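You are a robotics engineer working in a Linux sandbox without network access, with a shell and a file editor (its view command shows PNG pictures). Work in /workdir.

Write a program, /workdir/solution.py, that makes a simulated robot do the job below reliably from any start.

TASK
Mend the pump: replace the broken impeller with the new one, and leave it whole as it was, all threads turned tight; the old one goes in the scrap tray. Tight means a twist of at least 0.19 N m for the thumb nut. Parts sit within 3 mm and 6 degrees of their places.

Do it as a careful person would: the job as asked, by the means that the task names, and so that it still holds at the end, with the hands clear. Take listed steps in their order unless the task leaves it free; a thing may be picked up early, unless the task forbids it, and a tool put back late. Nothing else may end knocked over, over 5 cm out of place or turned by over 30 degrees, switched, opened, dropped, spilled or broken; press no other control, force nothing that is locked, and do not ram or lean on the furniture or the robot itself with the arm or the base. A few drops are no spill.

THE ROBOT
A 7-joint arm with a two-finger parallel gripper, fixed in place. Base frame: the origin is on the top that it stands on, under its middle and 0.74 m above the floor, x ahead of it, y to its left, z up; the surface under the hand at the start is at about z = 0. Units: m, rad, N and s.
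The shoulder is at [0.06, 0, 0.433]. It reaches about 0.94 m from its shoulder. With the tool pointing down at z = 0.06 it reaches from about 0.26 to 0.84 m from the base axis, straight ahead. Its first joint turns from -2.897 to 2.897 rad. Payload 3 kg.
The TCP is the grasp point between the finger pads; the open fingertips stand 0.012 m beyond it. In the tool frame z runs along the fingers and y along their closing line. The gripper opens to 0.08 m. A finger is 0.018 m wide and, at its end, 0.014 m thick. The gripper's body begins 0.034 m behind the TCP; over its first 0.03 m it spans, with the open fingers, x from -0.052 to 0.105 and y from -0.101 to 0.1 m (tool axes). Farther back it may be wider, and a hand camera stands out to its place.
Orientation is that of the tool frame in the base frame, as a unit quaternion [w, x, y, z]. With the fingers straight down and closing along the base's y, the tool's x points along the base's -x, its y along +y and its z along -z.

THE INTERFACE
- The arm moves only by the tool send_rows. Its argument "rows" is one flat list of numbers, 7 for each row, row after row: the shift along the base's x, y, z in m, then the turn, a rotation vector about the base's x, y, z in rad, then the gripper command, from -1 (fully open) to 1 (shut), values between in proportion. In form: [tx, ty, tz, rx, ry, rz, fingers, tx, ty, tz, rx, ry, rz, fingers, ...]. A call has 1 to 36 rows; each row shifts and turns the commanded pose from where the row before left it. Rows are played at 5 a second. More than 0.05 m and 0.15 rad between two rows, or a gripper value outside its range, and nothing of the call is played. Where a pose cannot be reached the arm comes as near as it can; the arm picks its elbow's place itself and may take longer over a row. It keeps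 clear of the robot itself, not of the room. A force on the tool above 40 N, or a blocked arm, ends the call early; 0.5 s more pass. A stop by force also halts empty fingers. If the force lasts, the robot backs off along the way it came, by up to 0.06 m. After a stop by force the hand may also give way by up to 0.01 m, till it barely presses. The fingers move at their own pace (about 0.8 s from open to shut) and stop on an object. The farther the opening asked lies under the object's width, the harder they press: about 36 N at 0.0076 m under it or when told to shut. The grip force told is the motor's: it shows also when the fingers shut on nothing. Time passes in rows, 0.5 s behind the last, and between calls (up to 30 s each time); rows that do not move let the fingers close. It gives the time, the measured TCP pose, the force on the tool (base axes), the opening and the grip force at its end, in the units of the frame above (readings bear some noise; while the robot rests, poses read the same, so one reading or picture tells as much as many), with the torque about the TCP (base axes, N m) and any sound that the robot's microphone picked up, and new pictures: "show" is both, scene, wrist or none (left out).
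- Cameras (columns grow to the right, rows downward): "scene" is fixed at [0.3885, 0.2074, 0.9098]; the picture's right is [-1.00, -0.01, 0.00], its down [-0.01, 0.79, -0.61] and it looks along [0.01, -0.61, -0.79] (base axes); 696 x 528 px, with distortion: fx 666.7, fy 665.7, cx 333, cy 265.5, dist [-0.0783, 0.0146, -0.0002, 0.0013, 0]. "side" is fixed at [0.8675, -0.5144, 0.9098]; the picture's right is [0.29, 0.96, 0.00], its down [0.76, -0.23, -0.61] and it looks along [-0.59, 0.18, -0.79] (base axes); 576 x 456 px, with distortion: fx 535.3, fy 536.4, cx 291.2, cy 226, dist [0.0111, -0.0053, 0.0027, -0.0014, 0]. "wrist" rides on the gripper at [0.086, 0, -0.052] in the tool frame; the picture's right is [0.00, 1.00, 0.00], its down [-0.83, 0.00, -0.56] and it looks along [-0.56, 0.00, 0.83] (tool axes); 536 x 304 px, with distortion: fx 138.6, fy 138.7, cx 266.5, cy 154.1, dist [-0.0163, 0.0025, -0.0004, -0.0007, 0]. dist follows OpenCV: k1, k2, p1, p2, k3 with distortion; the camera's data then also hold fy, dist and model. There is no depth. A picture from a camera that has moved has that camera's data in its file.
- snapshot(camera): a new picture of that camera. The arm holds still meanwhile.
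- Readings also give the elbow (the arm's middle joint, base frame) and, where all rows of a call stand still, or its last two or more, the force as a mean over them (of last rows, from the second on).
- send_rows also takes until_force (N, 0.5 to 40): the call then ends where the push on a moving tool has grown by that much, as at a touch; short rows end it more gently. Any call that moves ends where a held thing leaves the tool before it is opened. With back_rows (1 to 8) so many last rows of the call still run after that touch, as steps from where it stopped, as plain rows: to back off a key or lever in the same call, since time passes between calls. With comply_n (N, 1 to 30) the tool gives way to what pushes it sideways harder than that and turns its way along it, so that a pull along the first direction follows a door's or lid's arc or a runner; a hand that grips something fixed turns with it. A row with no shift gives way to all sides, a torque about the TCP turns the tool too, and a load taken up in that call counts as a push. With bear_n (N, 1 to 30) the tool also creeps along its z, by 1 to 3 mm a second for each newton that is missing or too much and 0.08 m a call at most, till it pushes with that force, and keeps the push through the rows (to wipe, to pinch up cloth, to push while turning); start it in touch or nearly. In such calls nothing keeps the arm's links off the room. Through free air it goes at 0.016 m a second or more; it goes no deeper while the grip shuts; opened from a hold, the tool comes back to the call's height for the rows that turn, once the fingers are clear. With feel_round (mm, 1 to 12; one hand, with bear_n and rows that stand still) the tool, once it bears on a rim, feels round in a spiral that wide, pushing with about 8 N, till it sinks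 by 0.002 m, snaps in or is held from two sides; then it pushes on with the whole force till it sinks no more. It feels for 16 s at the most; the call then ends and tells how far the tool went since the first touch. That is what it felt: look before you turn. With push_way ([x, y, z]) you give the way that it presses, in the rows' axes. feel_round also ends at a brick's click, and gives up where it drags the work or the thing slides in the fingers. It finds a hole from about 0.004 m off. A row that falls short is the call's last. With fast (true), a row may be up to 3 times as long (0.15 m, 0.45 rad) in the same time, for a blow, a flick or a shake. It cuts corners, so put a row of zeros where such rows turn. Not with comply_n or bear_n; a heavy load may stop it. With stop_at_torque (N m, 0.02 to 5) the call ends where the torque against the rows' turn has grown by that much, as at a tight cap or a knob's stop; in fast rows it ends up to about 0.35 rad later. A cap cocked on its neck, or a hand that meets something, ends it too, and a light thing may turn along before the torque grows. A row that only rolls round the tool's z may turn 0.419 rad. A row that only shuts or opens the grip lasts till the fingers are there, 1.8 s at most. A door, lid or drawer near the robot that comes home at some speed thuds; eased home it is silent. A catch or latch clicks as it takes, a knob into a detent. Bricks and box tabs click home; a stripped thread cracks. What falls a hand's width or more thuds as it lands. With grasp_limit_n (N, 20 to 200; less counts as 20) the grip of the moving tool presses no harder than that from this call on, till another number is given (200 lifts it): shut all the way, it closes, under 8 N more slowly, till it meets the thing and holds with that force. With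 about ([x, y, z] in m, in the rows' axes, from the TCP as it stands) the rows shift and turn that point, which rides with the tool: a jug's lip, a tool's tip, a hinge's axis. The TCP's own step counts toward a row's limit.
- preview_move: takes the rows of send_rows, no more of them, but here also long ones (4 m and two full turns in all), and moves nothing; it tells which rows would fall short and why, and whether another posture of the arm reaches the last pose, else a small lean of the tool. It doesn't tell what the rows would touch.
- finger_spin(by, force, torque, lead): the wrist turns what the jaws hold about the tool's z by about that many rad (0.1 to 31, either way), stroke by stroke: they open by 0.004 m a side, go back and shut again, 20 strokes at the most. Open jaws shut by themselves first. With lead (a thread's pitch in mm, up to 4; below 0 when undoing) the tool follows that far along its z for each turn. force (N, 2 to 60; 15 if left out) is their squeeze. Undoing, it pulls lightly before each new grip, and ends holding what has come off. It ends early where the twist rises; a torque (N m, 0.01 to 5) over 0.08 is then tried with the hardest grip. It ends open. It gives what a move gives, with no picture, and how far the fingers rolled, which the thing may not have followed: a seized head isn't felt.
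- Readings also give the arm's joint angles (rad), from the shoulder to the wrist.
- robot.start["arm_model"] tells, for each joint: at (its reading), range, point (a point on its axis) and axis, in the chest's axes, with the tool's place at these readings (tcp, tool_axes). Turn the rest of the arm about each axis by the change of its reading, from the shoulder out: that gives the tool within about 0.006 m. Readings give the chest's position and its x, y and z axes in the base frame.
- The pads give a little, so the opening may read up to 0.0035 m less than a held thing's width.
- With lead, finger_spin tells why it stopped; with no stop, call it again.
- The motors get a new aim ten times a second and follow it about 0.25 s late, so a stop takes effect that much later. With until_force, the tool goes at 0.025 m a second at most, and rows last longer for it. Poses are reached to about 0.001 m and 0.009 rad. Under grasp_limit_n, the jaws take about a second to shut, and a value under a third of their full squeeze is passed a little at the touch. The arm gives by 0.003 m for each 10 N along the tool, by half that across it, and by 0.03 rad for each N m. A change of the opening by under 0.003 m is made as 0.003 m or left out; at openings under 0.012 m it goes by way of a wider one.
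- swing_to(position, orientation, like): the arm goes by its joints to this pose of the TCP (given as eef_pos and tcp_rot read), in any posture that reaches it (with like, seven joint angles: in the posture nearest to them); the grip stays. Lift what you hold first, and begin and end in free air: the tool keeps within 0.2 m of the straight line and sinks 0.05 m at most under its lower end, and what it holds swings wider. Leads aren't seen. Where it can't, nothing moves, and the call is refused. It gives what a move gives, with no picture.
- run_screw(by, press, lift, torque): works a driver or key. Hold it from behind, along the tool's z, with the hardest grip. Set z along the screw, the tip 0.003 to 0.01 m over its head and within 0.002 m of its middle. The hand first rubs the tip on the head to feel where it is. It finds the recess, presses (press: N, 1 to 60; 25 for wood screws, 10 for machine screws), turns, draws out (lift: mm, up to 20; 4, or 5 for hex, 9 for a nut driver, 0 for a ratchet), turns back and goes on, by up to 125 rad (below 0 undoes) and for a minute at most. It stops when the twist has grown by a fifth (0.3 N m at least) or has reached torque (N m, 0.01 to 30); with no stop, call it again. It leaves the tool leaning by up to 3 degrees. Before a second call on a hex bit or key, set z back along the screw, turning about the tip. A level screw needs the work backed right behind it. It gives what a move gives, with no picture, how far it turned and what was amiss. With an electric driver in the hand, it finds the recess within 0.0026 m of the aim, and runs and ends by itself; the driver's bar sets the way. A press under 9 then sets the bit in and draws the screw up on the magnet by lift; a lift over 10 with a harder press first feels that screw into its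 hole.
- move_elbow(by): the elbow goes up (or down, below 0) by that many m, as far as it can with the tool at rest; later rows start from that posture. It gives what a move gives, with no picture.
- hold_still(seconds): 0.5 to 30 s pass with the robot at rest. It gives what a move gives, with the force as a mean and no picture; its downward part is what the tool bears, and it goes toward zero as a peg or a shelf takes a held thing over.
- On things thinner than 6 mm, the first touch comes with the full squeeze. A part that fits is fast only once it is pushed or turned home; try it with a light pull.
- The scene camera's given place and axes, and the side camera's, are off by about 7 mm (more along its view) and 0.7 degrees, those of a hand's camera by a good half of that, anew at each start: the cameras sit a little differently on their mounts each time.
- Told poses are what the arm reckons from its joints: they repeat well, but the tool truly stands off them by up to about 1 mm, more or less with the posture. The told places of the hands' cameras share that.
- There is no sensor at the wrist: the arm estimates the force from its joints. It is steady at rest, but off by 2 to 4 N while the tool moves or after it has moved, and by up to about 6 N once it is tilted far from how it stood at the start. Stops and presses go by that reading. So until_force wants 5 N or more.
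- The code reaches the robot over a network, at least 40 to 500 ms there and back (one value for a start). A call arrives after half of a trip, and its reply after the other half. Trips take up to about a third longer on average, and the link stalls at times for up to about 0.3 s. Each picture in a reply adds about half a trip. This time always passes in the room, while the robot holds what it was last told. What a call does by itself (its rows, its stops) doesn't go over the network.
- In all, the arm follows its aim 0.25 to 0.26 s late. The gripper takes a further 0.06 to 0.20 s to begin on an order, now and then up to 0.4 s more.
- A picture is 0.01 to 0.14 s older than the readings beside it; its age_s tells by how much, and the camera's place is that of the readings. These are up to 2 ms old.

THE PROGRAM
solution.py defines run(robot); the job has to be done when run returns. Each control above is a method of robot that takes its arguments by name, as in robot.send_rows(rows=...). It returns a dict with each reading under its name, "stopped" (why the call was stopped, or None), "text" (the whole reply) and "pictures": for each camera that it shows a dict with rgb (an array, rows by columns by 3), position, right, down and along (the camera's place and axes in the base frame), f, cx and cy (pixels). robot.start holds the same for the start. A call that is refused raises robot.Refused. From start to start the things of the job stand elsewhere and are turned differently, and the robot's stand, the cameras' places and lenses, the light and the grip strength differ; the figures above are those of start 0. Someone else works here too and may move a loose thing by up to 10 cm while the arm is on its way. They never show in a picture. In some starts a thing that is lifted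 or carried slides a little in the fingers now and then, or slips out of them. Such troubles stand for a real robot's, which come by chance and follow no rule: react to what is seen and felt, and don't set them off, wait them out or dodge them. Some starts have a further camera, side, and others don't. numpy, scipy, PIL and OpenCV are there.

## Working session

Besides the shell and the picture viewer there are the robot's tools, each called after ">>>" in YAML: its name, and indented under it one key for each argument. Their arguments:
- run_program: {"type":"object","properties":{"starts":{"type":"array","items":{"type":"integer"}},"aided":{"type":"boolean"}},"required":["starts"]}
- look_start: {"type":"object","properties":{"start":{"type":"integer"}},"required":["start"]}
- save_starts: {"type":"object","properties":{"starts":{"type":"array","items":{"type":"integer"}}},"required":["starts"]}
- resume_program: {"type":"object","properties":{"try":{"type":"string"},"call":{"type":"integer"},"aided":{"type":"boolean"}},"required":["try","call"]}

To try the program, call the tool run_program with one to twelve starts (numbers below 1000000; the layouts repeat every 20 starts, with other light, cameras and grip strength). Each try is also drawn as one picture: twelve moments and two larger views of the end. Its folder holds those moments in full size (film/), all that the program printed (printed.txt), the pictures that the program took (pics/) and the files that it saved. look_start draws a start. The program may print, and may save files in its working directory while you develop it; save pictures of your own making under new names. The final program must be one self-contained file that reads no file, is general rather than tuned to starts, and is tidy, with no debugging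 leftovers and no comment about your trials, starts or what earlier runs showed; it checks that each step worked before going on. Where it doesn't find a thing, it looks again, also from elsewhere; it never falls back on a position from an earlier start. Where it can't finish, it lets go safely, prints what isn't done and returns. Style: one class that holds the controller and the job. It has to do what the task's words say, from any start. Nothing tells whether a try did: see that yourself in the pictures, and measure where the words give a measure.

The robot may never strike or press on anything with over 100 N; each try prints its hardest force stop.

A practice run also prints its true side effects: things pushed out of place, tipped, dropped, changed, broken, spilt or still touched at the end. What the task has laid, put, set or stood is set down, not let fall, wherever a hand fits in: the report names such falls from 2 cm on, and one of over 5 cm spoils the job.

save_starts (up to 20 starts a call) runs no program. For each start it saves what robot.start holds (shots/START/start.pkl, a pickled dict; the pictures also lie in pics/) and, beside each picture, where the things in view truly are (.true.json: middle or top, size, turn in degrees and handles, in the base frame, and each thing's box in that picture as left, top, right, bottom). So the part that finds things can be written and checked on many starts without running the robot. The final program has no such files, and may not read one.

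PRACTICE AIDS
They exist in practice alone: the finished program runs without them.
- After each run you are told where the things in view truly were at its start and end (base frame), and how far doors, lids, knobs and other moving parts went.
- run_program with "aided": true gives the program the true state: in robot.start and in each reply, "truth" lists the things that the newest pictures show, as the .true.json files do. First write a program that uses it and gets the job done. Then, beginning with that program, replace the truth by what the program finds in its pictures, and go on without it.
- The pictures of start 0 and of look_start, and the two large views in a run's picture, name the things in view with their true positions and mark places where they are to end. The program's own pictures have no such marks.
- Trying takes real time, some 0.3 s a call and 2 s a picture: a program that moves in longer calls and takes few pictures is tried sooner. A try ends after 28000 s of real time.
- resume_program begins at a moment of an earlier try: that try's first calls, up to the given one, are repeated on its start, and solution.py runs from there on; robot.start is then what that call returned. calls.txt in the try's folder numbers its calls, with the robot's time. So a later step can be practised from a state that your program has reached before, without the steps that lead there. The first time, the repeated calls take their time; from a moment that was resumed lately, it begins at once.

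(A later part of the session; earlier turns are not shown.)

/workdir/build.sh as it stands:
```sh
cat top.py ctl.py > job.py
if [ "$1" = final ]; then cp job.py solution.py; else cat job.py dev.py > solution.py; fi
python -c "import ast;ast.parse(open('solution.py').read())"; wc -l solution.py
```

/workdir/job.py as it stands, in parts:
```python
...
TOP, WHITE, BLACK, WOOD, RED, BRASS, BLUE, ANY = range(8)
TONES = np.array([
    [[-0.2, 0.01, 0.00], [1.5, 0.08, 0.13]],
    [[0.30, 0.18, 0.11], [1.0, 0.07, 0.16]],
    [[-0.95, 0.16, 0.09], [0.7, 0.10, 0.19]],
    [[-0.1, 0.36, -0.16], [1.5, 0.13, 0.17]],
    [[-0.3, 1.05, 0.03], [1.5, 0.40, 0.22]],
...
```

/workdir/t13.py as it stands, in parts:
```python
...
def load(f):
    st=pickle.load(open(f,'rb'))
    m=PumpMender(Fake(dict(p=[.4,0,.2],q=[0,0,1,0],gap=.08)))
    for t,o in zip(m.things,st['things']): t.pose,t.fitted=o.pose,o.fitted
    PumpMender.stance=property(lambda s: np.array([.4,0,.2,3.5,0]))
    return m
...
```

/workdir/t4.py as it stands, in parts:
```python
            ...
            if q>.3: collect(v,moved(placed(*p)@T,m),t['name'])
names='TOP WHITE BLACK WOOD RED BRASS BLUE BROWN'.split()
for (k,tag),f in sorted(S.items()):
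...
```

```bash
cd /workdir && sed -n 431,900p ctl.py
```

```text
    def note(self, part, pose):
        """Takes a measured pose as the part's, and sees whether that is on its seat or upright on the bench."""
        seat = self.pump.pose @ part.seat
        off = np.linalg.inv(seat) @ pose
        part.fitted = bool(np.hypot(*off[:2, 3]) < 0.004 and -0.004 < off[2, 3] < part.rest - part.seat[2, 3] + 0.004
                           and off[2, 2] > 0.985 and (part is not self.housing or abs(heading(off)) < 0.15))
        if part.fitted:
            pose = placed(*seat[:2, 3], np.clip(pose[2, 3], seat[2, 3], part.rest), heading(seat if part is self.housing else pose))
        elif pose[2, 2] > 0.985 and pose[2, 3] < 0.002:
            pose = placed(*pose[:2, 3], 0, heading(pose))
        part.pose = pose

    def hunt(self, part):
        """Finds a part that has fallen or been moved: near where it was lost, or wherever the cameras agree on its colour."""
        self.rise(0.2)
        others, views, tried = self.around(part), [], []
        sky = np.array([*part.lost_at[:2], 1])
        below = sky - (0, 0, min(cast(sky, sky[None] * (1, 1, 0), others)[0][0], 1) - 0.02)
        for _ in self.lookouts():
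            views += [against(self.look(camera), others) for camera in self.mounts]
            spots = [(score * (1 + np.exp(-np.linalg.norm((place - part.lost_at)[:2]) / 0.08)), place)
                     for score, place in clumps(views[-12:], part.solids, part.material, part.lost_at, 0.4)]
            for _, place in sorted([*spots, (0.2, below)], key=lambda entry: -entry[0]):
                if all(np.linalg.norm((place - other)[:2]) > 0.02 for other in tried) and radius(place) < 0.85:
                    if self.examine(part, place, views):
                        return
                    tried.append(place)
                    break
        raise LookupError(f"the {part.name} is nowhere to be seen")

    def over_pump(self, height, roll):
        return np.array([*self.pump.pose[:2, 3], height, bearing(self.pump.pose[:3, 3]) + roll, 0])

    def survey(self, pump):
        """Finds the pump, measures it and the cameras' mounts from all round, and finds the leaflet that stands behind it."""
        self.rise(HIGH)
        self.approach(pump, lambda: self.over_pump(HIGH, PI))
        fixed = {camera: self.look(camera) for camera in self.mounts if camera != "wrist"}
        views = [self.look()]
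        for height, roll in ((0.15, PI), (0.15, PI / 2), (0.15, 1.5 * PI), (0.15, 2 * PI), (0.24, 1.5 * PI)):
            self.move(self.over_pump(height, roll))
            views.append(self.look())
        rough = pump.pose

        def pose_of(p):
            return rough @ placed(p[0], p[1], 0, p[2])

        def mount_of(p):
            return placed(*p[3:])

        spread = (0.01, 0.01, 0.05, 0.005, 0.005, 0.005, 0.007, 0.007, 0.007)
        p, share = fit(views, PUMP, pose_of, spread, (12, 10, 8, 6, 4, 3, 2, 2, 1.5, 1.5), mount_of=mount_of)
        if share < 0.45:
            self.lose(pump, "could not be measured")
        pump.pose = pose_of(p)
        self.mounts["wrist"] = self.mounts["wrist"] @ mount_of(p)
        views = [{**view, "camera": view["camera"] @ mount_of(p)} for view in views[::5]]
        for part in (*self.nuts, self.housing, self.old):
            part.pose, part.fitted = pump.pose @ part.seat, True
        for camera, view in fixed.items():
            for _, seen in self.spot(pump, view, [pump.pose[:2, 3]]):
                shift = placed(*(pump.pose - seen)[:3, 3] @ view["camera"][:3, :3])
                self.mounts[camera], view["camera"] = self.mounts[camera] @ shift, view["camera"] @ shift
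        ring = pump.pose[:2, 3] + 0.32 * np.array([(np.cos(a), np.sin(a)) for a in np.arange(12) * PI / 6])
        score, pose = settle([*views, *fixed.values()], LEAFLET, 2 * PI, ring, keep=3)[0]
        self.leaflet.pose = pose if score >= self.leaflet.enough else None

    def feel_in_hand(self):
        """Measures how the held part sits in the fingers now."""
        view, tool, part, fits = self.look(), self.tool, self.held, []
        slides = np.diag((0.005, 0, 0.005, 0.17, 0.2))[[0, 2, 3, 4]]

        def held_as(p):
            return placed(*p[:3], 0, p[3]) @ self.in_hand @ placed(yaw=p[4] * bool(part.period))

        for slide in (np.zeros(5), *slides, *-slides):
            p, share = fit([view], part.solids, lambda p: tool @ held_as(slide + p), (0.003, 0.0005, 0.001, 0.03, 0.03), (6, 4, 3, 2, 1.5, 1.5))
            fits.append((share - 0.04 * slide.any(), slide + p))
        share, p = max(fits, key=lambda entry: entry[0])
        if share > 0.35:
            self.in_hand = held_as(p * (1, 0, 1, abs(p[3]) > 0.025, 1))

    def free_places(self, part):
        """Bare places on the bench near the pump, as well away from its edge and from all else as can be had, best first."""
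        cell = 0.01
        ticks = np.arange(-0.5, 0.5, cell)
        grid = np.dstack(np.meshgrid(ticks, ticks, [0.0])) + self.pump.pose[:3, 3]
        away = np.linalg.norm(grid - self.pump.pose[:3, 3], axis=2)
        bare, open_to_try = np.zeros(away.shape, bool), (away > 0.16) & (away < 0.4) & (radius(grid) > 0.32) & (radius(grid) < 0.74)
        if self.leaflet.pose is not None:
            open_to_try &= distance(grid, moved(self.leaflet.pose, self.leaflet.bulk)) > 0.11
        for _ in self.lookouts():
            for view in map(self.look, self.mounts):
                bare |= cv2.blur(sample(view["likeness"][TOP], project(view, grid)), (2, 2)) > 0.3
            free = (bare & (distance(grid, self.around()) > 0.005)).astype(np.uint8)
            room = cell * cv2.distanceTransform(free, cv2.DIST_L2, 5) - extent(part.solids) / 2
            while (usable := open_to_try & (room > 0.025)).any():
                place = grid[usable][np.argmax((np.minimum(room, 0.055) - 0.3 * (away + np.maximum(radius(grid), 0.58)))[usable])]
                yield place
                open_to_try &= np.linalg.norm(grid - place, axis=2) > 0.04

    # Handling

    def grips(self, part):
        """The usual stances for gripping an upright part: the housing along its ears, the others any way round."""
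        square = np.linalg.inv(placed(z=part.grip, yaw=PI / 2, roll=PI))
        stances = self.stances(part.pose, square, PI if part is self.housing else 0)
        seat = self.pump.pose @ part.seat
        return [s for s in stances if self.stances(seat, np.linalg.inv(tool_pose(s)) @ part.pose, part.period)]

    def close_on(self, part, width, exact=True):
        with suppress(RuntimeError):  # a part that shifts in the closing fingers may stop the arm; the gap tells if it is held
            self.grip(SHUT)
        if not (width - 0.005 if exact else 0.009) < self.reading["finger_gap"] < width + 0.004:
            self.grip(width + 0.016)
            self.lose(part, "is not between the fingers")
        self.held, self.width = part, self.reading["finger_gap"]
        self.in_hand = np.linalg.inv(self.tool) @ part.pose
        self.in_hand[1, 3] -= apply(self.in_hand, corners(part.solids)[:, 2].mean() * np.eye(3)[2])[1]

    def lift(self, length):
        """Draws the held part gently up and away from where it was."""
        part = self.held
        if self.move(back(self.stance, length / 2) + up(length / 2), step=0.005, until_force=15):
            self.let_go()
            self.lose(part, "is stuck")
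        part.pose, part.fitted = None, False

    def let_go(self):
        part, self.held = self.held, None
        part.pose = self.tool @ self.in_hand
        self.grip(self.width + 0.016)
        self.move(back(self.stance, 0.045), step=0.015)

    def set_down(self, stance):
        self.move(stance + up(0.012))
        self.lower(stance - up(0.008))
        self.held.fallen = False
        self.let_go()

    def put_down(self):
        """Sets the held part on a free place, as upright as the grip and the arm allow."""
        part = self.held
        self.feel_in_hand()
        tilt, best = landing(part, self.in_hand)
        for pitch in (best, 0.0):
            lowest = apply(placed(roll=PI) @ placed(pitch=pitch) @ self.in_hand, corners(part.solids))[:, 2].min()
            for place in self.free_places(part):
                stances = [np.array([*place[:2], -lowest, yaw, pitch]) for yaw in bearing(place) + np.linspace(*ROLL_RANGE, 20)]
                for stance in self.ranked(list(filter(reachable, stances))):
                    if abs(pitch) < 0.3 or self.clearance([stance, back(stance, 0.045)]) > 0.008:
                        self.travel(stance + up(0.02))
                        self.set_down(stance)
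                        if tilt > 0.15 or not self.recheck(part):
                            part.lost_at, part.pose = part.pose[:3, 3], None
                        return
        raise RuntimeError(f"there is no free place for the {part.name}")

    def best_pinch(self, part):
        """(stance, width, square) of the pinch with room for the hand that lets a part be set down most upright."""
        options, best = [], (np.inf, None)
        for stance, width, square in pinches(part):
            tilt, pitch = landing(part, np.linalg.inv(tool_pose(stance)) @ part.pose) if square else (PI, 0)
            off_middle = np.linalg.norm(stance[:3] - apply(part.pose, corners(part.solids).mean(0)))
            cost = tilt + 0.2 * (abs(stance[4]) + abs(pitch)) + 5 * off_middle + 0.08 * self.chance.random()
            options.append((cost, stance, width, square))
        for cost, stance, width, square in sorted(options, key=lambda option: option[0]):
            if cost > best[0]:
                break
            self.opening = min(width + 0.014, 0.08)
            room = self.clearance([back(stance, length) for length in (0, 0.02, 0.05)], part)
            cost += 0.025 * max(0.008 / room - 1, 0) ** 2 if room > 0.001 else np.inf
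            if cost < best[0] and reachable(stance):
                best = cost, (stance, width, square)
        return best[1] or self.lose(part, "leaves no room for the fingers")

    def set_right(self, part):
        """Takes a part that lies tipped, raised or hemmed in, and sets it down on a free place."""
        stance, width, square = self.best_pinch(part)
        self.opening = min(width + 0.014, 0.08)
        self.travel(back(stance, 0.05))
        if self.lower(stance) > 0.003:
            self.move(back(stance, 0.05), step=0.015)
            self.lose(part, "cannot be reached")
        self.close_on(part, width, square)
        self.lift(0.03)
        self.rise(0.1)
        self.put_down()

    def make_ready(self, part):
        """Sees to it that a part is on its seat, or upright on the bench with room for the usual grip."""
        for _ in range(5):
            if part.pose is None:
                self.hunt(part)
            self.opening = min(part.width + 0.024, 0.08)
            stands = np.allclose(part.pose[2], (0, 0, 1, 0)) and 0.25 < radius(part.pose[:3, 3]) < 0.76
            if part.fitted or stands and self.ranked(self.grips(part), part):
                return
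            self.set_right(part)
        raise RuntimeError(f"the {part.name} does not stay upright")

    def pick_up(self, part):
        """Takes a part from the bench, with a last look before the fingers close, since it may be moved meanwhile."""
        self.travel(self.roomiest(self.grips(part), part) + up(0.045))
        if not self.recheck(part):
            self.lose(part, "is not where it was")
        stance = self.roomiest(self.grips(part), part)
        self.travel(stance + up(0.045))
        self.move(stance + up(0.03))
        if self.lower(stance) > 0.003:
            self.lose(part, "cannot be reached")
        self.confirm(part)
        self.close_on(part, part.width)
        self.lift(0.02)

    def reach_fitted(self, part):
        self.opening = part.width + 0.015
        stance = self.roomiest(self.grips(part), part, self.pump, self.housing)
        self.travel(stance + up(0.045))
        self.move(stance + up(0.03))
        if self.lower(stance) > 0.003:
            raise RuntimeError(f"something is in the way of the {part.name}")

    def grip_nut(self, nut, angle, turns):
        """Grips a nut that stands so many turns above its seat, with the wrist free to roll by this angle."""
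        place = (self.pump.pose @ nut.seat)[:3, 3] + (0, 0, LEAD * turns)
        low, high = bearing(place) + ROLL_RANGE
        if not low <= self.stance[3] + angle <= high:
            self.roll((low if angle > 0 else high) - self.stance[3])
        nut.pose = placed(*place)
        self.move(np.array([*place, self.stance[3], 0]) + up(nut.grip))
        unloaded = self.reading["wrist_torque"][2]
        self.close_on(nut, nut.width)
        return unloaded

    def ease(self, nut):
        """Opens the fingers round a nut, and tells how much tightening twist that took off the wrist."""
        loaded, self.held = self.reading["wrist_torque"][2], None
        self.grip(nut.width + 0.01)
        return loaded - self.reading["wrist_torque"][2]

    def unscrew(self, nut):
        for turns in np.arange(turns_up(nut), 14, STROKE / (2 * PI)):
            self.grip_nut(nut, STROKE, min(turns + 0.5, 6.5))
            self.roll(STROKE)
            before = self.stance
            if turns > 5:
                if not self.move(before + up(0.006), step=0.002, until_force=8):
                    return
                self.move(before)
            self.ease(nut)
        raise RuntimeError("the thumb nut does not come off")

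    def screw_down(self, nut):
        """Runs a nut down in long strokes, then on in short steps until it has twice borne well over the twist asked for."""
        turns, tight = turns_up(nut), 0
        while turns > 0.7:
            turns -= STROKE / (2 * PI)
            self.grip_nut(nut, -STROKE, turns)
            self.roll(-STROKE)
            self.ease(nut)
        for _ in range(14):
            steps = [-0.09] * 7 if tight else [-1.6] + [-0.09] * 6
            unloaded = self.grip_nut(nut, sum(steps), 0)
            for step in steps:
                self.roll(step)
                if self.reading["wrist_torque"][2] - unloaded > TIGHT + 0.1:
                    break
            tight = tight + 1 if self.ease(nut) > TIGHT else 0
            if tight == 2:
                return
        raise RuntimeError("the thumb nut does not get tight")

    def take(self, part):
        """Gets a part into the hand, from the pump or from the bench."""
        self.make_ready(part)
        if not part.fitted:
            return self.pick_up(part)
        self.reach_fitted(part)
        if part.solids is NUT:
            self.unscrew(part)
        else:
            self.close_on(part, part.width)
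        self.lift(part.mouth + 0.012 - (self.tool @ self.in_hand)[2, 3])

    def slide_on(self, part):
        """Lowers the held part onto its stud or shaft, feeling round for it if it does not go on at once."""
        seat = self.pump.pose @ placed(z=part.rest - part.seat[2, 3]) @ part.seat
        above = up(part.mouth + 0.01 - part.rest)
        self.travel(self.roomiest(self.stances(seat, self.in_hand, part.period), self.pump, self.housing) + above)
        for _ in range(3):
            self.feel_in_hand()
            stances = [stance for stance in self.stances(seat, self.in_hand, part.period) if abs(stance[3] - self.stance[3]) < 0.8]
            if not stances:
                break
            stance = min(stances, key=lambda stance: abs(stance[3] - self.stance[3]))
            self.move(stance + above)
            if self.lower(stance - up(0.004)) > 0.007:
                self.send([np.zeros(6)] * 3, bear_n=8, feel_round=4)
                self.lower(self.stance + up(stance[2] - 0.004 - self.stance[2]))
            if self.stance[2] < stance[2] + 0.003:
                part.pose, part.fitted, part.fallen = seat, True, False
                return
            self.rise(stance[2] + above[2])
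        raise RuntimeError(f"the {part.name} does not go on")

    # The job

    def take_off(self, part):
        self.make_ready(part)
        while part.fitted:
            self.take(part)
            self.put_down()
            self.make_ready(part)

    def scrap(self, part):
        """Sets a part down in the tray, until it is seen to lie well inside."""
        def in_tray():
            pose = placed(*0.008 * outward(self.tray.pose[:3, 3]) + (0, 0, 0.004)) @ self.tray.pose
            return self.roomiest(self.stances(pose, self.in_hand, 0), self.tray)

        if part.pose is None:
            self.hunt(part)
        if self.tray.pose is None:
            self.search(self.tray)
        while part.fallen or np.any(abs(apply(np.linalg.inv(self.tray.pose), part.pose[:3, 3])) > (0.05, 0.035, 0.02)):
            self.take(part)
            self.approach(self.tray, lambda: in_tray() + up(0.04))
            self.feel_in_hand()
            self.set_down(in_tray())
            self.confirm(part)
            if not self.recheck(self.tray):
                self.rise(0.2)
                self.search(self.tray)

    def refit(self, part):
        self.make_ready(part)
        if not part.fitted:
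            self.take(part)
            self.slide_on(part)
            self.let_go()
            self.confirm(part)

    def tighten(self, nut):
        self.refit(nut)
        seen_down = turns_up(nut) < 2
        self.reach_fitted(nut)
        self.screw_down(nut)
        self.move(self.stance + up(0.045), step=0.015)
        if not seen_down:
            self.confirm(nut)

    def leave(self, pump):
        self.back_off()
        self.rise(0.3)

    def back_off(self):
        """After a mishap: gets the hand empty and up, and the arm out of a posture in which it has fallen short."""
        if self.held and self.held.fitted:
            self.let_go()
        if self.fell_short:
            with suppress(RuntimeError):
                self.rise(HIGH)
            self.swing_up()
            self.fell_short = False
        if self.held:
            self.rise(min(self.stance[2] + 0.02, 0.16))
            self.put_down()
        self.grip(self.opening)
        self.rise(0.16)

    def persist(self, step, subject):
        """Does a step, backing off and trying anew after each mishap. Tells whether it is done."""
        patience = PATIENCE
        while patience > 0:
            try:
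                if patience < PATIENCE:
                    self.back_off()
                step(subject)
                return True
            except (RuntimeError, LookupError, self.robot.Refused) as mishap:
                print(f"Mishap: {mishap}.")
                patience -= PATIENCE / 2 if isinstance(mishap, LookupError) else 1
        return False

    def mend(self):
        steps = [(self.survey, self.pump), (self.search, self.tray), (self.search, self.new),
                 *((self.take_off, part) for part in (*self.nuts, self.housing)), (self.scrap, self.old),
                 (self.refit, self.new), (self.refit, self.housing), *((self.tighten, nut) for nut in self.nuts)]
        while steps and self.persist(*steps[0]):
            steps.pop(0)
        self.persist(self.leave, self.pump)
        undone = ", ".join(f"{step.__name__.replace('_', ' ')} the {subject.name}" for step, subject in steps)
        print(f"Not done: {undone}." if undone else "The pump is mended.")


def run(robot):
    PumpMender(robot).mend()
```

```bash
cd /workdir && cat dev.py; echo ------; cat d1.py; echo -----; cat t23.py; echo -----; cat off.py; echo ----; cat s5.py; echo ----; cat s6.py
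```

```text
# ---- development harness ----
import pickle as _pk, traceback as _tb, os as _os, time as _time
RESUME = None
_log = open('log.txt', 'w'); _os.makedirs('snaps', exist_ok=True)
def _w(*a): print(*a, file=_log, flush=True)
_SKIP=('time_s','eef_pos','tcp_rot','wrist_','finger_','joint ang','elbow','chest','joints allow','mean force')
class _Proxy:
    def __init__(s, r): s.r=r; s.start=r.start; s.Refused=r.Refused; s.n=0; s.m=None; s.truth=None; s.last=r.start
    def __getattr__(s, name):
        f=getattr(s.r,name)
        def call(**kw):
            r=f(**kw); s.n+=1
            if name=='snapshot':
                cam=kw['camera']; m=s.m; s.truth=r.get('truth')
                p=dict(r['pictures'][cam]); p['rgb']=cv2.imencode('.png',p['rgb'])[1]
                _pk.dump(dict(cam=cam,pic=p,p=s.last['eef_pos'],q=s.last['tcp_rot'],gap=s.last['finger_gap'],truth=s.truth,mount=m.mounts[cam],held=m.held and m.held.name,in_hand=m.in_hand,
                              poses=[t.pose for t in m.things]),open(f'snaps/{s.n}.pkl','wb'))
                _w(f'#{s.n} snap {cam}')
                if s.truth and m.held:
                    for t in s.truth:
                        if t['name'].split()[-1]==m.held.name.split()[-1] and np.linalg.norm(np.subtract(t['centre'],s.last['eef_pos']))<.04:
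                            _w('      true in hand',(apply(np.linalg.inv(m.tool),t['centre'])*1e3).round(0),'tilt',t['tilt'])
            elif 'eef_pos' in r:
                s.last=r; old=s.m.reading; s.m.reading=r; st=s.m.stance; s.m.reading=old
                o={k:v for k,v in kw.items() if k!='rows'}
                _w(f"#{s.n} {name[:4]}{len(kw.get('rows',[]))//7} {o or ''} t={r['time_s']} p={r['eef_pos']} y={np.degrees(st[3]):.0f} pi={np.degrees(st[4]):.0f} q={np.round(r['joint angles'],1)[2:]} F={r['wrist_force']} Tz={r['wrist_torque'][2]} gap={r['finger_gap']}",
                   '|'.join(l for l in r['text'].split('\n') if not l.startswith(_SKIP))[:260])
            return r
        return call
def _fmt(P): return None if P is None else f"({P[0,3]:.4f},{P[1,3]:.4f},{P[2,3]:.4f},{np.degrees(heading(P)):.1f})"
_settle=settle
def settle(views,solids,*a,**k):
    r=_settle(views,solids,*a,**k); _w('      settle',len(solids),[f'{e[0]:.2f}{_fmt(e[1])}' for e in r[:3]]); return r
_fit=fit
def fit(views,solids,pose_of,spread,*a,**k):
    r=_fit(views,solids,pose_of,spread,*a,**k)
    if len(spread) in (5,9): _w('      fit',(r[0]*1e3).round(1),round(r[1],2))
    return r
def _tl(P): return f"{_fmt(P)} tilt {np.degrees(np.arccos(min(P[2,2],1))):.0f}"
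_clumps=clumps
def clumps(*a):
    r=_clumps(*a); _w('      clumps',[(round(float(s),2),p.round(3).tolist()) for s,p in r[:3]]); return r
_tumbled=tumbled
def tumbled(*a):
    r=_tumbled(*a); _w('      tumbled',round(r[0],2),_tl(r[1])); return r
_refine=refine
def refine(views,solids,period,pose,others):
    r=_refine(views,solids,period,pose,others)
    if len(views)==1: _w('      refine',round(r[0],2),((r[1]-pose)[:3,3]*1e3).round(1),_tl(r[1]))
    return r
import functools as _ft
def _trace(name):
    f=getattr(PumpMender,name)
    @_ft.wraps(f)
    def g(self,*a,**k):
        tag=name+' '+' '.join(x.name for x in a if hasattr(x,'name'))
        _w('>',tag)
        if name in ('take_off','scrap','refit','tighten','back_off','set_right'):
            _pk.dump({k:v for k,v in self.__dict__.items() if k!='robot'},open(f'snaps/state{self.robot.n}.pkl','wb'))
        try: r=f(self,*a,**k)
        except (RuntimeError,LookupError) as e: _w('!',tag,e); raise
        if name in ('ease','reaches'): _w('      =',round(float(r),3))
        if name=='feel_in_hand': _w('      in_hand',(self.in_hand[:3,3]*1e3).round(1),self.in_hand[:3,2].round(2))
        if name=='hunt' and self.robot.truth: _w('      truth',[(t['name'],t['centre'],t['tilt']) for t in self.robot.truth if t['name'].split()[-1]==a[0].name.split()[-1]])
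        return r
    setattr(PumpMender,name,g)
for _n in 'survey take_off scrap refit tighten back_off search pick_up unscrew screw_down slide_on put_down ease set_right hunt examine confirm reaches feel_in_hand nudge'.split():
    if hasattr(PumpMender,_n): _trace(_n)
class _Quit(Exception): pass
def run(robot):
    p=_Proxy(robot); m=PumpMender(p); p.m=m
    try:
        if RESUME:
            A=lambda a: None if a is None else np.array(a)
            for t,P,f,l,fa in zip(m.things,RESUME['poses'],RESUME['fitted'],RESUME['lost'],RESUME['fallen']): t.pose,t.fitted,t.lost_at,t.fallen=A(P),f,A(l),fa
            m.width=RESUME['width']
            m.mounts={k:A(v) for k,v in RESUME['mounts'].items()}; m.opening=RESUME['opening']; m.in_hand=A(RESUME['in_hand'])
            m.held=None if RESUME['held'] is None else m.things[RESUME['held']]; p.n=RESUME['call']
            script(m)
        else: m.mend()
    except _Quit: pass
    except Exception:
        _w(_tb.format_exc()); print(_tb.format_exc()[-700:])
    _w('END',[(t.name,_fmt(t.pose)) for t in m.things],'cpu',_time.process_time())
------
# dataset of pictures in which all poses are known: confirm looks
from off import *
import glob,re
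def confirms(pat='02[567]'):
    out=[]
    for f in sorted(glob.glob(f'runs/{pat}*/log.txt')):
        ls=open(f).read().split('\n')
        for i,l in enumerate(ls):
            if l.startswith('> confirm') and 'snap' in ls[i+1]:
                k=i-1
                while not ls[k].startswith('> '): k-=1
                out.append((f[5:-8],int(re.match(r'#(\d+)',ls[i+1])[1]),l[10:],ls[k][2:].split()[0]))
    return out
def setup(c):
    s=snap(c[0],c[1]); m=mender(s)
    part=min([t for t in m.things if t.name==c[2] and t.pose is not None],key=lambda t:np.linalg.norm(t.pose[:2,3]-s['p'][:2]))
    return s,m,part
def tones(rgb):
    rgb=rgb.astype(np.float32)+8
    logs=cv2.GaussianBlur(np.log(rgb),(0,0),0.6)
    tone=np.dstack([logs.mean(2),logs[...,0]-logs[...,1],logs[...,2]-logs[...,1]])
    med=np.median(tone[(tone[...,1]<0)&(tone[...,1]+tone[...,2]<-0.26)],0)
    return tone-med,med
-----
from d1 import *
from multiprocessing import Pool
cv2.setNumThreads(1)
def one(c):
    s,m,part=setup(c); v=view(s); o=m.around(part); va=against(v,o)
    sc,P=max((refine([va],part.solids,part.period,part.pose@placed(yaw=t),o) for t in (np.arange(0,part.period,PI/8) if 0<part.period<=PI else [0])),key=lambda e:e[0])
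    mt=match([va],moved(P,part.solids),extent(part.solids))[0]
    tone,med=tones(s['pic']['rgb'])
    d,met=trace(v,moved(P,part.solids)); d2,_=trace(v,o+moved(placed(),[disc(.0001,0,.0001,ANY)]))
    ok=cv2.erode(v['open'],np.ones((7,7)))>0
    px={}
    for mat in set(met[np.isfinite(d)])-{ANY}:
        k=(cv2.erode(((met==mat)&np.isfinite(d)&(d<d2)).astype(np.uint8),np.ones((5,5)))>0)&ok
        t=tone[k]; px[mat]=t[np.random.default_rng(0).permutation(len(t))[:150]]
    near=cv2.dilate(np.isfinite(d).astype(np.uint8),np.ones((31,31)))>0
    k=near&(cv2.dilate((np.isfinite(d)|np.isfinite(d2)).astype(np.uint8),np.ones((7,7)))==0)&ok
    if P[2,3]<.002: t=tone[k]; px[TOP]=t[np.random.default_rng(0).permutation(len(t))[:300]]
    return c,sc,mt,np.linalg.norm((P-part.pose)[:3,3]),px,med
if __name__=='__main__':
    with Pool(2) as p: R=p.map(one,confirms())
    pickle.dump(R,open('v/conf.pkl','wb')); print(len(R))
    for n in ('thumb nut','housing','new impeller','broken impeller'):
        for ctx in sorted({r[0][3] for r in R if r[0][2]==n}):
            A=np.array([(r[1],r[1]/r[2],r[2]) for r in R if r[0][2]==n and r[0][3]==ctx and r[3]<.005])
            print(n,ctx,len(A),'score',np.percentile(A[:,0],[0,5,50]).round(2),'share',np.percentile(A[:,1],[0,5,50]).round(2),'colour',np.percentile(A[:,2],[0,5,50]).round(2))
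-----
# offline helpers on the dev logs
import pickle, sys, importlib, numpy as np, cv2
import job
from job import *
from mont import mont, crop
def snap(run,n):
    s=pickle.load(open(f'runs/{run}/snaps/{n}.pkl','rb')); s['pic']['rgb']=cv2.imdecode(s['pic']['rgb'],1); return s
def tcp(s):
    T=placed(*s['p']); T[:3,:3]=Rotation.from_quat(np.roll(s['q'],-1)).as_matrix(); return T
def view(s):
    v=make_view(s['pic'],moved(tcp(s),gripper(s['gap'])),s['mount']); v['raw']=s['pic']['rgb']; return v
class Fake:
    Refused=Exception
    def __init__(s,sn): s.start=dict(pictures={'scene':0,'wrist':0,'side':0},eef_pos=sn['p'],tcp_rot=sn['q'],finger_gap=sn['gap'])
def mender(sn):
    m=PumpMender(Fake(sn))
    for t,p in zip(m.things,sn['poses']): t.pose=p
    return m
def draw(v,solids,k=4,box=None,col=(255,0,255)):
    eye=v['camera'][:3,3]
    pts,_=outline(eye,solids,0.0006); pts=pts[cast(eye,pts,solids,1e-4)[0]>1]
    px=project(v,pts); c=px.mean(0); r=box or int(np.ptp(px,axis=0).max()*0.9)+6
    M=np.array([[1/k,0,c[0]-r],[0,1/k,c[1]-r]])
    im=cv2.warpAffine(v['raw'],M,(2*r*k,2*r*k),flags=cv2.INTER_CUBIC|cv2.WARP_INVERSE_MAP)
    a=im.copy()
    for x,y in (px-c+r)*k: cv2.circle(a,(int(round(x)),int(round(y))),0,col,-1)
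    return np.hstack([im,a])
----
# stress: release carried parts mid-move (dev only)
_rng=None; _left=[5]
_send=PumpMender.send
def _drop_send(self,steps,**o):
    global _rng
    if _rng is None and self.held: _rng=np.random.default_rng(int(abs(self.mounts['wrist'][0,3])*1e9)%100000+SEED)
    if self.held and not self.held.fitted and _left[0] and len(steps)>=6 and not o and abs(self.stance[4])<.2 and _rng.random()<.42:
        _left[0]-=1; k=int(_rng.integers(3,len(steps))); w=_rng.uniform(0,6.3); a=_rng.uniform(0,.14)
        rows=self.rows(steps[:k]); tip=np.array([0,0,.004,a*np.cos(w),a*np.sin(w),0])
        rows+=self.rows([tip]*2); self.opening=min(self.width+.012,.08)
        rows+=self.rows([tip+(steps[k][0],steps[k][1],0,0,0,0)]*2+[(0,0,.02,0,0,0)]*2); self.opening=0
        _w('INJECT',self.held.name)
        self.reading=self.robot.send_rows(rows=rows[:36*7])
        self.reading=self.robot.send_rows(rows=self.rows([(0,0,.02,0,0,0)]))
        return _send(self,[np.zeros(6)])
    return _send(self,steps,**o)
PumpMender.send=_drop_send
----
_left[0]=2
_init=PumpMender.__init__
def _noside(self,robot):
    _init(self,robot); self.mounts.pop('side',None)
PumpMender.__init__=_noside
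```

```bash
cd /workdir && ls runs | tail -30; cat lg.sh; cat res.py; cat t22.py; df -h . | tail -1
```

```text
025_start66
025_start67
025_start68
025_start69
025_start70
025_start71
026_start43
026_start47
026_start49
026_start56
026_start72
026_start73
026_start74
026_start75
026_start76
026_start77
026_start78
026_start79
027_start80
027_start81
027_start82
027_start83
027_start84
027_start85
027_start86
027_start92
027_start95
027_start97
027_start98
027_start99
# sh lg.sh RUN_START PATTERN BEFORE AFTER [nth]
grep -v "snap \|^ *fit \|true in hand" runs/$1/log.txt | sed 's/the commanded pose.*//; s/approached as far as the arm can//; s/ F=\[[^]]*\] Tz=[-0-9.]*//' | awk -v p="$2" -v b=$3 -v a=$4 -v n=${5:-1} '{L[NR]=$0} $0~p{c++; if(c==n)k=NR} END{for(i=k-b;i<=k+a;i++)print substr(L[i],1,200)}'
# python res.py RUN STATECALL script.py  -> solution.py that restores the state and runs script(m)
import sys, pickle, numpy as np, subprocess
subprocess.run('sh build.sh',shell=True)
st=pickle.load(open(f'runs/{sys.argv[1]}/snaps/state{sys.argv[2]}.pkl','rb'))
L=lambda a: None if a is None else np.asarray(a).tolist()
T=st['things']
S=dict(lost=[L(getattr(t,'lost_at',None)) for t in T],fallen=[getattr(t,'fallen',False) for t in T],width=st.get('width',.014),poses=[L(t.pose) for t in T],fitted=[bool(t.fitted) for t in T],mounts={k:L(v) for k,v in st['mounts'].items()},opening=st['opening'],
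       held=next((i for i,t in enumerate(T) if t is st['held']),None),in_hand=L(st['in_hand']),call=int(sys.argv[2]))
open('solution.py','a').write(f'\nRESUME={S!r}\n'+open(sys.argv[3]).read())
from off import *
import sys
ims=[]
COL=np.array([(0,160,0),(255,255,255),(40,40,40),(200,140,60),(255,0,0),(255,220,0),(0,80,255)])
for a in sys.argv[1:]:
    r,n=a.split('/'); s=snap(r,int(n)); v=view(s)
    lab=np.einsum('khw,kc->hwc',v['likeness'],COL).clip(0,255).astype(np.uint8)
    ims+= [s['pic']['rgb'],lab]
mont(ims,2,'v/a.png')
/dev/vda        252G  7.2G   74G   9% /
```

```bash
cd /workdir && cat > t24.py <<'E'
import pickle, numpy as np, cv2
from job import *
R=pickle.load(open('v/conf.pkl','rb'))
R=[r for r in R if r[3]<.005]
names='TOP WHITE BLACK WOOD RED BRASS BLUE'.split()
def lik(t,T=TONES):
    l=np.array([1/(1+np.sum(((t-m)/w)**2,1)**3) for m,w in T]); return l/(l.sum(0)-np.minimum(l[1],l[2])+.05)
ims=[]
for mat in (0,1,2,3,5):
    P=[r[4][mat] for r in R if mat in r[4] and len(r[4][mat])>20]
    A=np.vstack(P); L=np.array([lik(p)[mat].mean() for p in P])
    print(names[mat],len(P),'mean lik pct',np.percentile(L,[0,5,25,50,90]).round(2))
    for k in range(3): print('   ',k,np.percentile(A[:,k],[2,10,25,50,75,90,98]).round(2))
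    row=[]
    for (a,b,ra,rb) in ((1,2,(-.3,.7),(-1.2,.6)),(1,0,(-.3,.7),(-2,1))):
        H=np.histogram2d(A[:,b],A[:,a],bins=(150,150),range=(rb,ra))[0][::-1]
        im=cv2.applyColorMap((255*np.log1p(H)/np.log1p(H.max())).astype(np.uint8),cv2.COLORMAP_INFERNO); im=cv2.resize(im,(300,300),interpolation=0)
        for m,(c,w) in enumerate(TONES):
            cv2.ellipse(im,(int((c[a]-ra[0])/(ra[1]-ra[0])*300),int(300-(c[b]-rb[0])/(rb[1]-rb[0])*300)),(int(w[a]/(ra[1]-ra[0])*300),int(w[b]/(rb[1]-rb[0])*300)),0,0,360,(0,255,0) if m==mat else (120,120,120),1)
        cv2.putText(im,names[mat],(3,14),0,.5,(255,255,255)); row.append(im)
    ims.append(np.vstack(row))
cv2.imwrite('v/a.png',np.hstack(ims))
E
python t24.py
```

```text
TOP 127 mean lik pct [0.59 0.81 0.9  0.91 0.92]
    0 [-0.81 -0.59 -0.4  -0.18  0.09  0.32  0.58]
    1 [-0.04 -0.03 -0.01 -0.    0.02  0.03  0.07]
    2 [-0.08 -0.06 -0.04 -0.01  0.02  0.05  0.09]
WHITE 133 mean lik pct [0.38 0.44 0.82 0.88 0.92]
    0 [-0.6  -0.31 -0.13  0.06  0.28  0.5   0.7 ]
    1 [0.08 0.13 0.16 0.17 0.19 0.2  0.21]
    2 [-0.01  0.01  0.03  0.06  0.1   0.13  0.16]
BLACK 178 mean lik pct [0.21 0.46 0.7  0.87 0.9 ]
    0 [-1.55 -1.28 -1.04 -0.84 -0.67 -0.49 -0.15]
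    1 [0.01 0.1  0.15 0.17 0.19 0.21 0.23]
    2 [-0.09 -0.02  0.04  0.1   0.13  0.16  0.2 ]
WOOD 48 mean lik pct [0.25 0.49 0.63 0.67 0.77]
    0 [-1.6  -1.27 -1.   -0.74 -0.47 -0.18  0.15]
    1 [0.32 0.35 0.37 0.4  0.45 0.52 0.71]
    2 [-0.4  -0.31 -0.27 -0.22 -0.17 -0.12 -0.09]
BRASS 178 mean lik pct [0.8  0.85 0.9  0.93 0.94]
    0 [-1.44 -1.23 -1.01 -0.78 -0.52 -0.33 -0.14]
    1 [0.15 0.19 0.3  0.42 0.48 0.52 0.56]
    2 [-1.26 -1.11 -1.   -0.86 -0.72 -0.59 -0.47]
```

View /workdir/v/a.png

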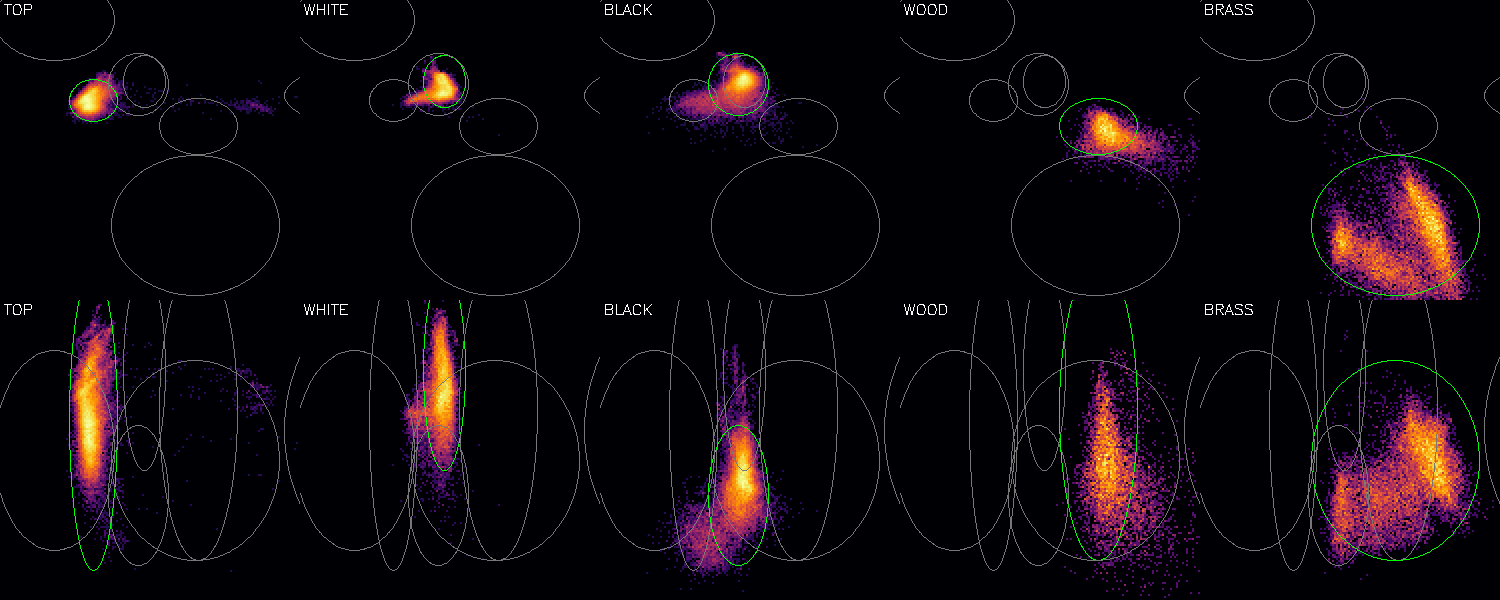

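```bash
cd /workdir && cat > t25.py <<'E'
import glob,re
from collections import defaultdict
for f in sorted(glob.glob('runs/02[0-9]*/log.txt')):
    ls=open(f).read().split('\n')
    for i,l in enumerate(ls):
        if l.startswith('! confirm'):
            k=i-1; R=[]
            while not ls[k].startswith('> '):
                if 'refine' in ls[k]: R.append(ls[k].strip())
                k-=1
            if R and '027_start98' not in f: print(f[5:-8],l[10:26],max(R,key=lambda r:float(r.split()[1])))
E
python t25.py; echo; for f in runs/02[567]*/log.txt; do grep -h "settle" $f | awk '{print $2, substr($3,3,4)}'; done | sort -k1,1n -k2,2n | awk '{a[$1]=a[$1]" "$2} END{for(k in a) print k":", substr(a[k],1,420)}'
```

```text
022_start57 broken impeller  refine 0.47 [-0.3  0.7 -9.5] (0.2826,-0.1005,0.0048,174.3) tilt 0
025_start66 thumb nut the th refine 0.47 [-2.  -6.9  0.5] (0.4447,-0.1174,0.0665,0.0) tilt 10
027_start82 thumb nut the th refine 0.22 [ 1.1 -0.4 -0.2] (0.4530,-0.3849,-0.0002,-0.0) tilt 1
027_start82 thumb nut the th refine 0.21 [-0.1  0.3  0. ] (0.4517,-0.3847,0.0000,-0.0) tilt 0
027_start92 thumb nut the th refine 0.48 [-5.3 -4.3  0.7] (0.4141,-0.5084,0.0667,0.0) tilt 10
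027_start95 thumb nut the th refine 0.5 [-1.  -6.4  0.9] (0.5461,0.1830,0.0669,0.0) tilt 10

1:  0.09 0.10 0.10 0.11 0.16 0.16 0.18 0.21 0.23 0.23 0.23 0.23 0.23 0.25 0.26 0.27 0.27 0.28 0.28 0.28 0.28 0.29 0.30 0.30 0.32 0.32 0.33 0.33 0.34 0.34 0.34 0.34 0.34 0.34 0.34 0.35 0.36 0.36 0.37 0.37 0.37 0.37 0.37 0.37 0.38 0.38 0.38 0.38 0.38 0.38 0.39 0.39 0.39 0.39 0.40 0.40 0.40 0.41 0.41 0.41 0.41 0.41 0.42 0.42 0.42 0.42 0.42 0.42 0.43 0.43 0.43 0.43 0.43 0.43 0.43 0.43 0.43 0.43 0.43 0.43 0.43 0.43 0.43 0.44
2:  0.01 0.01 0.08 0.11 0.13 0.13 0.32 0.33 0.34 0.35 0.35 0.36 0.37 0.38 0.39 0.39 0.39 0.39 0.41 0.43 0.43 0.43 0.45 0.45 0.45 0.46 0.46 0.46 0.46 0.46 0.47 0.47 0.47 0.47 0.47 0.47 0.48 0.48 0.48 0.48 0.48 0.49 0.49 0.49 0.50 0.50 0.50 0.50 0.50 0.50 0.50 0.50 0.51 0.51 0.51 0.51 0.51 0.52 0.52 0.52 0.52 0.52 0.52 0.52 0.52 0.52 0.52 0.53 0.53 0.53 0.53 0.53 0.53 0.53 0.54 0.54 0.54 0.54 0.54 0.54 0.54 0.54 0.54 0.54
4:  0.07 0.07 0.36 0.41 0.44 0.46 0.47 0.47 0.47 0.49 0.49 0.49 0.50 0.50 0.51 0.52 0.54 0.54 0.55 0.56 0.56
5:  0.01 0.01 0.14 0.17 0.17 0.20 0.20 0.22 0.25 0.26 0.27 0.28 0.30 0.31 0.33 0.34 0.34 0.35 0.36 0.37 0.37 0.37 0.38 0.40 0.40 0.41 0.41 0.41 0.41 0.42 0.43 0.43 0.44 0.44 0.44 0.44 0.44 0.45 0.45 0.45 0.45 0.45 0.46 0.46 0.46 0.47 0.47 0.47 0.47 0.47 0.48 0.48 0.48 0.48 0.48 0.48 0.48 0.48 0.49 0.49 0.49 0.49 0.49 0.49 0.50 0.50 0.50 0.50 0.51 0.51 0.51 0.51 0.51 0.52 0.52 0.52 0.52 0.52 0.52 0.52 0.52 0.52 0.53 0.53
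7:  0.32 0.32 0.34 0.36 0.37 0.37 0.38 0.38 0.39 0.39 0.39 0.39 0.40 0.40 0.40 0.40 0.41 0.41 0.42 0.42 0.42 0.43 0.43 0.43 0.44 0.44 0.44 0.44 0.44 0.44 0.44 0.44 0.45 0.45 0.46 0.46 0.46 0.46 0.47 0.47 0.47 0.47 0.47 0.47 0.47 0.48 0.48 0.48 0.48 0.48 0.48 0.49 0.49 0.50 0.50 0.50 0.50 0.51 0.51 0.51 0.51 0.51 0.51 0.52 0.52 0.53 0.53 0.53 0.54 0.54 0.54 0.54 0.54 0.55 0.55 0.55 0.56 0.56 0.57 0.57 0.58 0.58 0.58 0.58
16:  0.07 0.08 0.09 0.09 0.10 0.15 0.27 0.28 0.28 0.30 0.36 0.36 0.37 0.37 0.37 0.38 0.39 0.39 0.39 0.39 0.40 0.40 0.40 0.40 0.40 0.40 0.41 0.41 0.41 0.41 0.41 0.41 0.42 0.42 0.42 0.42 0.42 0.42 0.43 0.43 0.43 0.43 0.43 0.43 0.43 0.43 0.43 0.44 0.44 0.44 0.44 0.44 0.44 0.44 0.45 0.45 0.45 0.45 0.45 0.45 0.45 0.45 0.45 0.45 0.45 0.45 0.46 0.46 0.46 0.46 0.46 0.46 0.46 0.46 0.46 0.46 0.46 0.46 0.46 0.46 0.46 0.46 0.46 0.46
```

```bash
cd /workdir && grep -n "INJECT\|^! \|truth\|^> take_off\|^> tighten\|^> refit" runs/027_start82/log.txt | cut -c1-220 | head -60; ls runs/027_start82
```

```text
37:> take_off thumb nut
123:> take_off thumb nut
201:INJECT thumb nut
205:! put_down  the thumb nut slipped out of the fingers
206:! take_off thumb nut the thumb nut slipped out of the fingers
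209:> take_off thumb nut
278:      truth [('thumb nut', [0.562, -0.809, 0.011], 84), ('thumb nut', [0.452, -0.386, 0.025], 0)]
279:> take_off housing
303:INJECT housing
307:! put_down  the housing slipped out of the fingers
308:! take_off housing the housing slipped out of the fingers
311:> take_off housing
327:      truth [('pump housing', [0.258, -0.314, 0.042], 90)]
382:      truth [('pump housing', [0.375, -0.284, 0.03], 0)]
423:> refit new impeller
465:> refit housing
480:! slide_on housing the housing slipped out of the fingers
481:! refit housing the housing slipped out of the fingers
485:> refit housing
501:      truth [('pump housing', [0.418, -0.194, 0.03], 0)]
537:> tighten thumb nut
538:> refit thumb nut
549:! confirm thumb nut the thumb nut is not where it should be
550:! pick_up thumb nut the thumb nut is not where it should be
551:! refit thumb nut the thumb nut is not where it should be
552:! tighten thumb nut the thumb nut is not where it should be
556:> tighten thumb nut
557:> refit thumb nut
734:! hunt thumb nut the thumb nut is nowhere to be seen
735:! refit thumb nut the thumb nut is nowhere to be seen
736:! tighten thumb nut the thumb nut is nowhere to be seen
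739:> tighten thumb nut
740:> refit thumb nut
849:      truth [('thumb nut', [0.562, -0.809, 0.011], 84), ('thumb nut', [0.452, -0.386, 0.025], 0)]
860:! confirm thumb nut the thumb nut is not where it should be
861:! pick_up thumb nut the thumb nut is not where it should be
862:! refit thumb nut the thumb nut is not where it should be
863:! tighten thumb nut the thumb nut is not where it should be
867:> tighten thumb nut
868:> refit thumb nut
1052:! hunt thumb nut the thumb nut is nowhere to be seen
1053:! refit thumb nut the thumb nut is nowhere to be seen
1054:! tighten thumb nut the thumb nut is nowhere to be seen
calls.txt
film
film.png
log.txt
pics
printed.txt
snaps
solution.py
```

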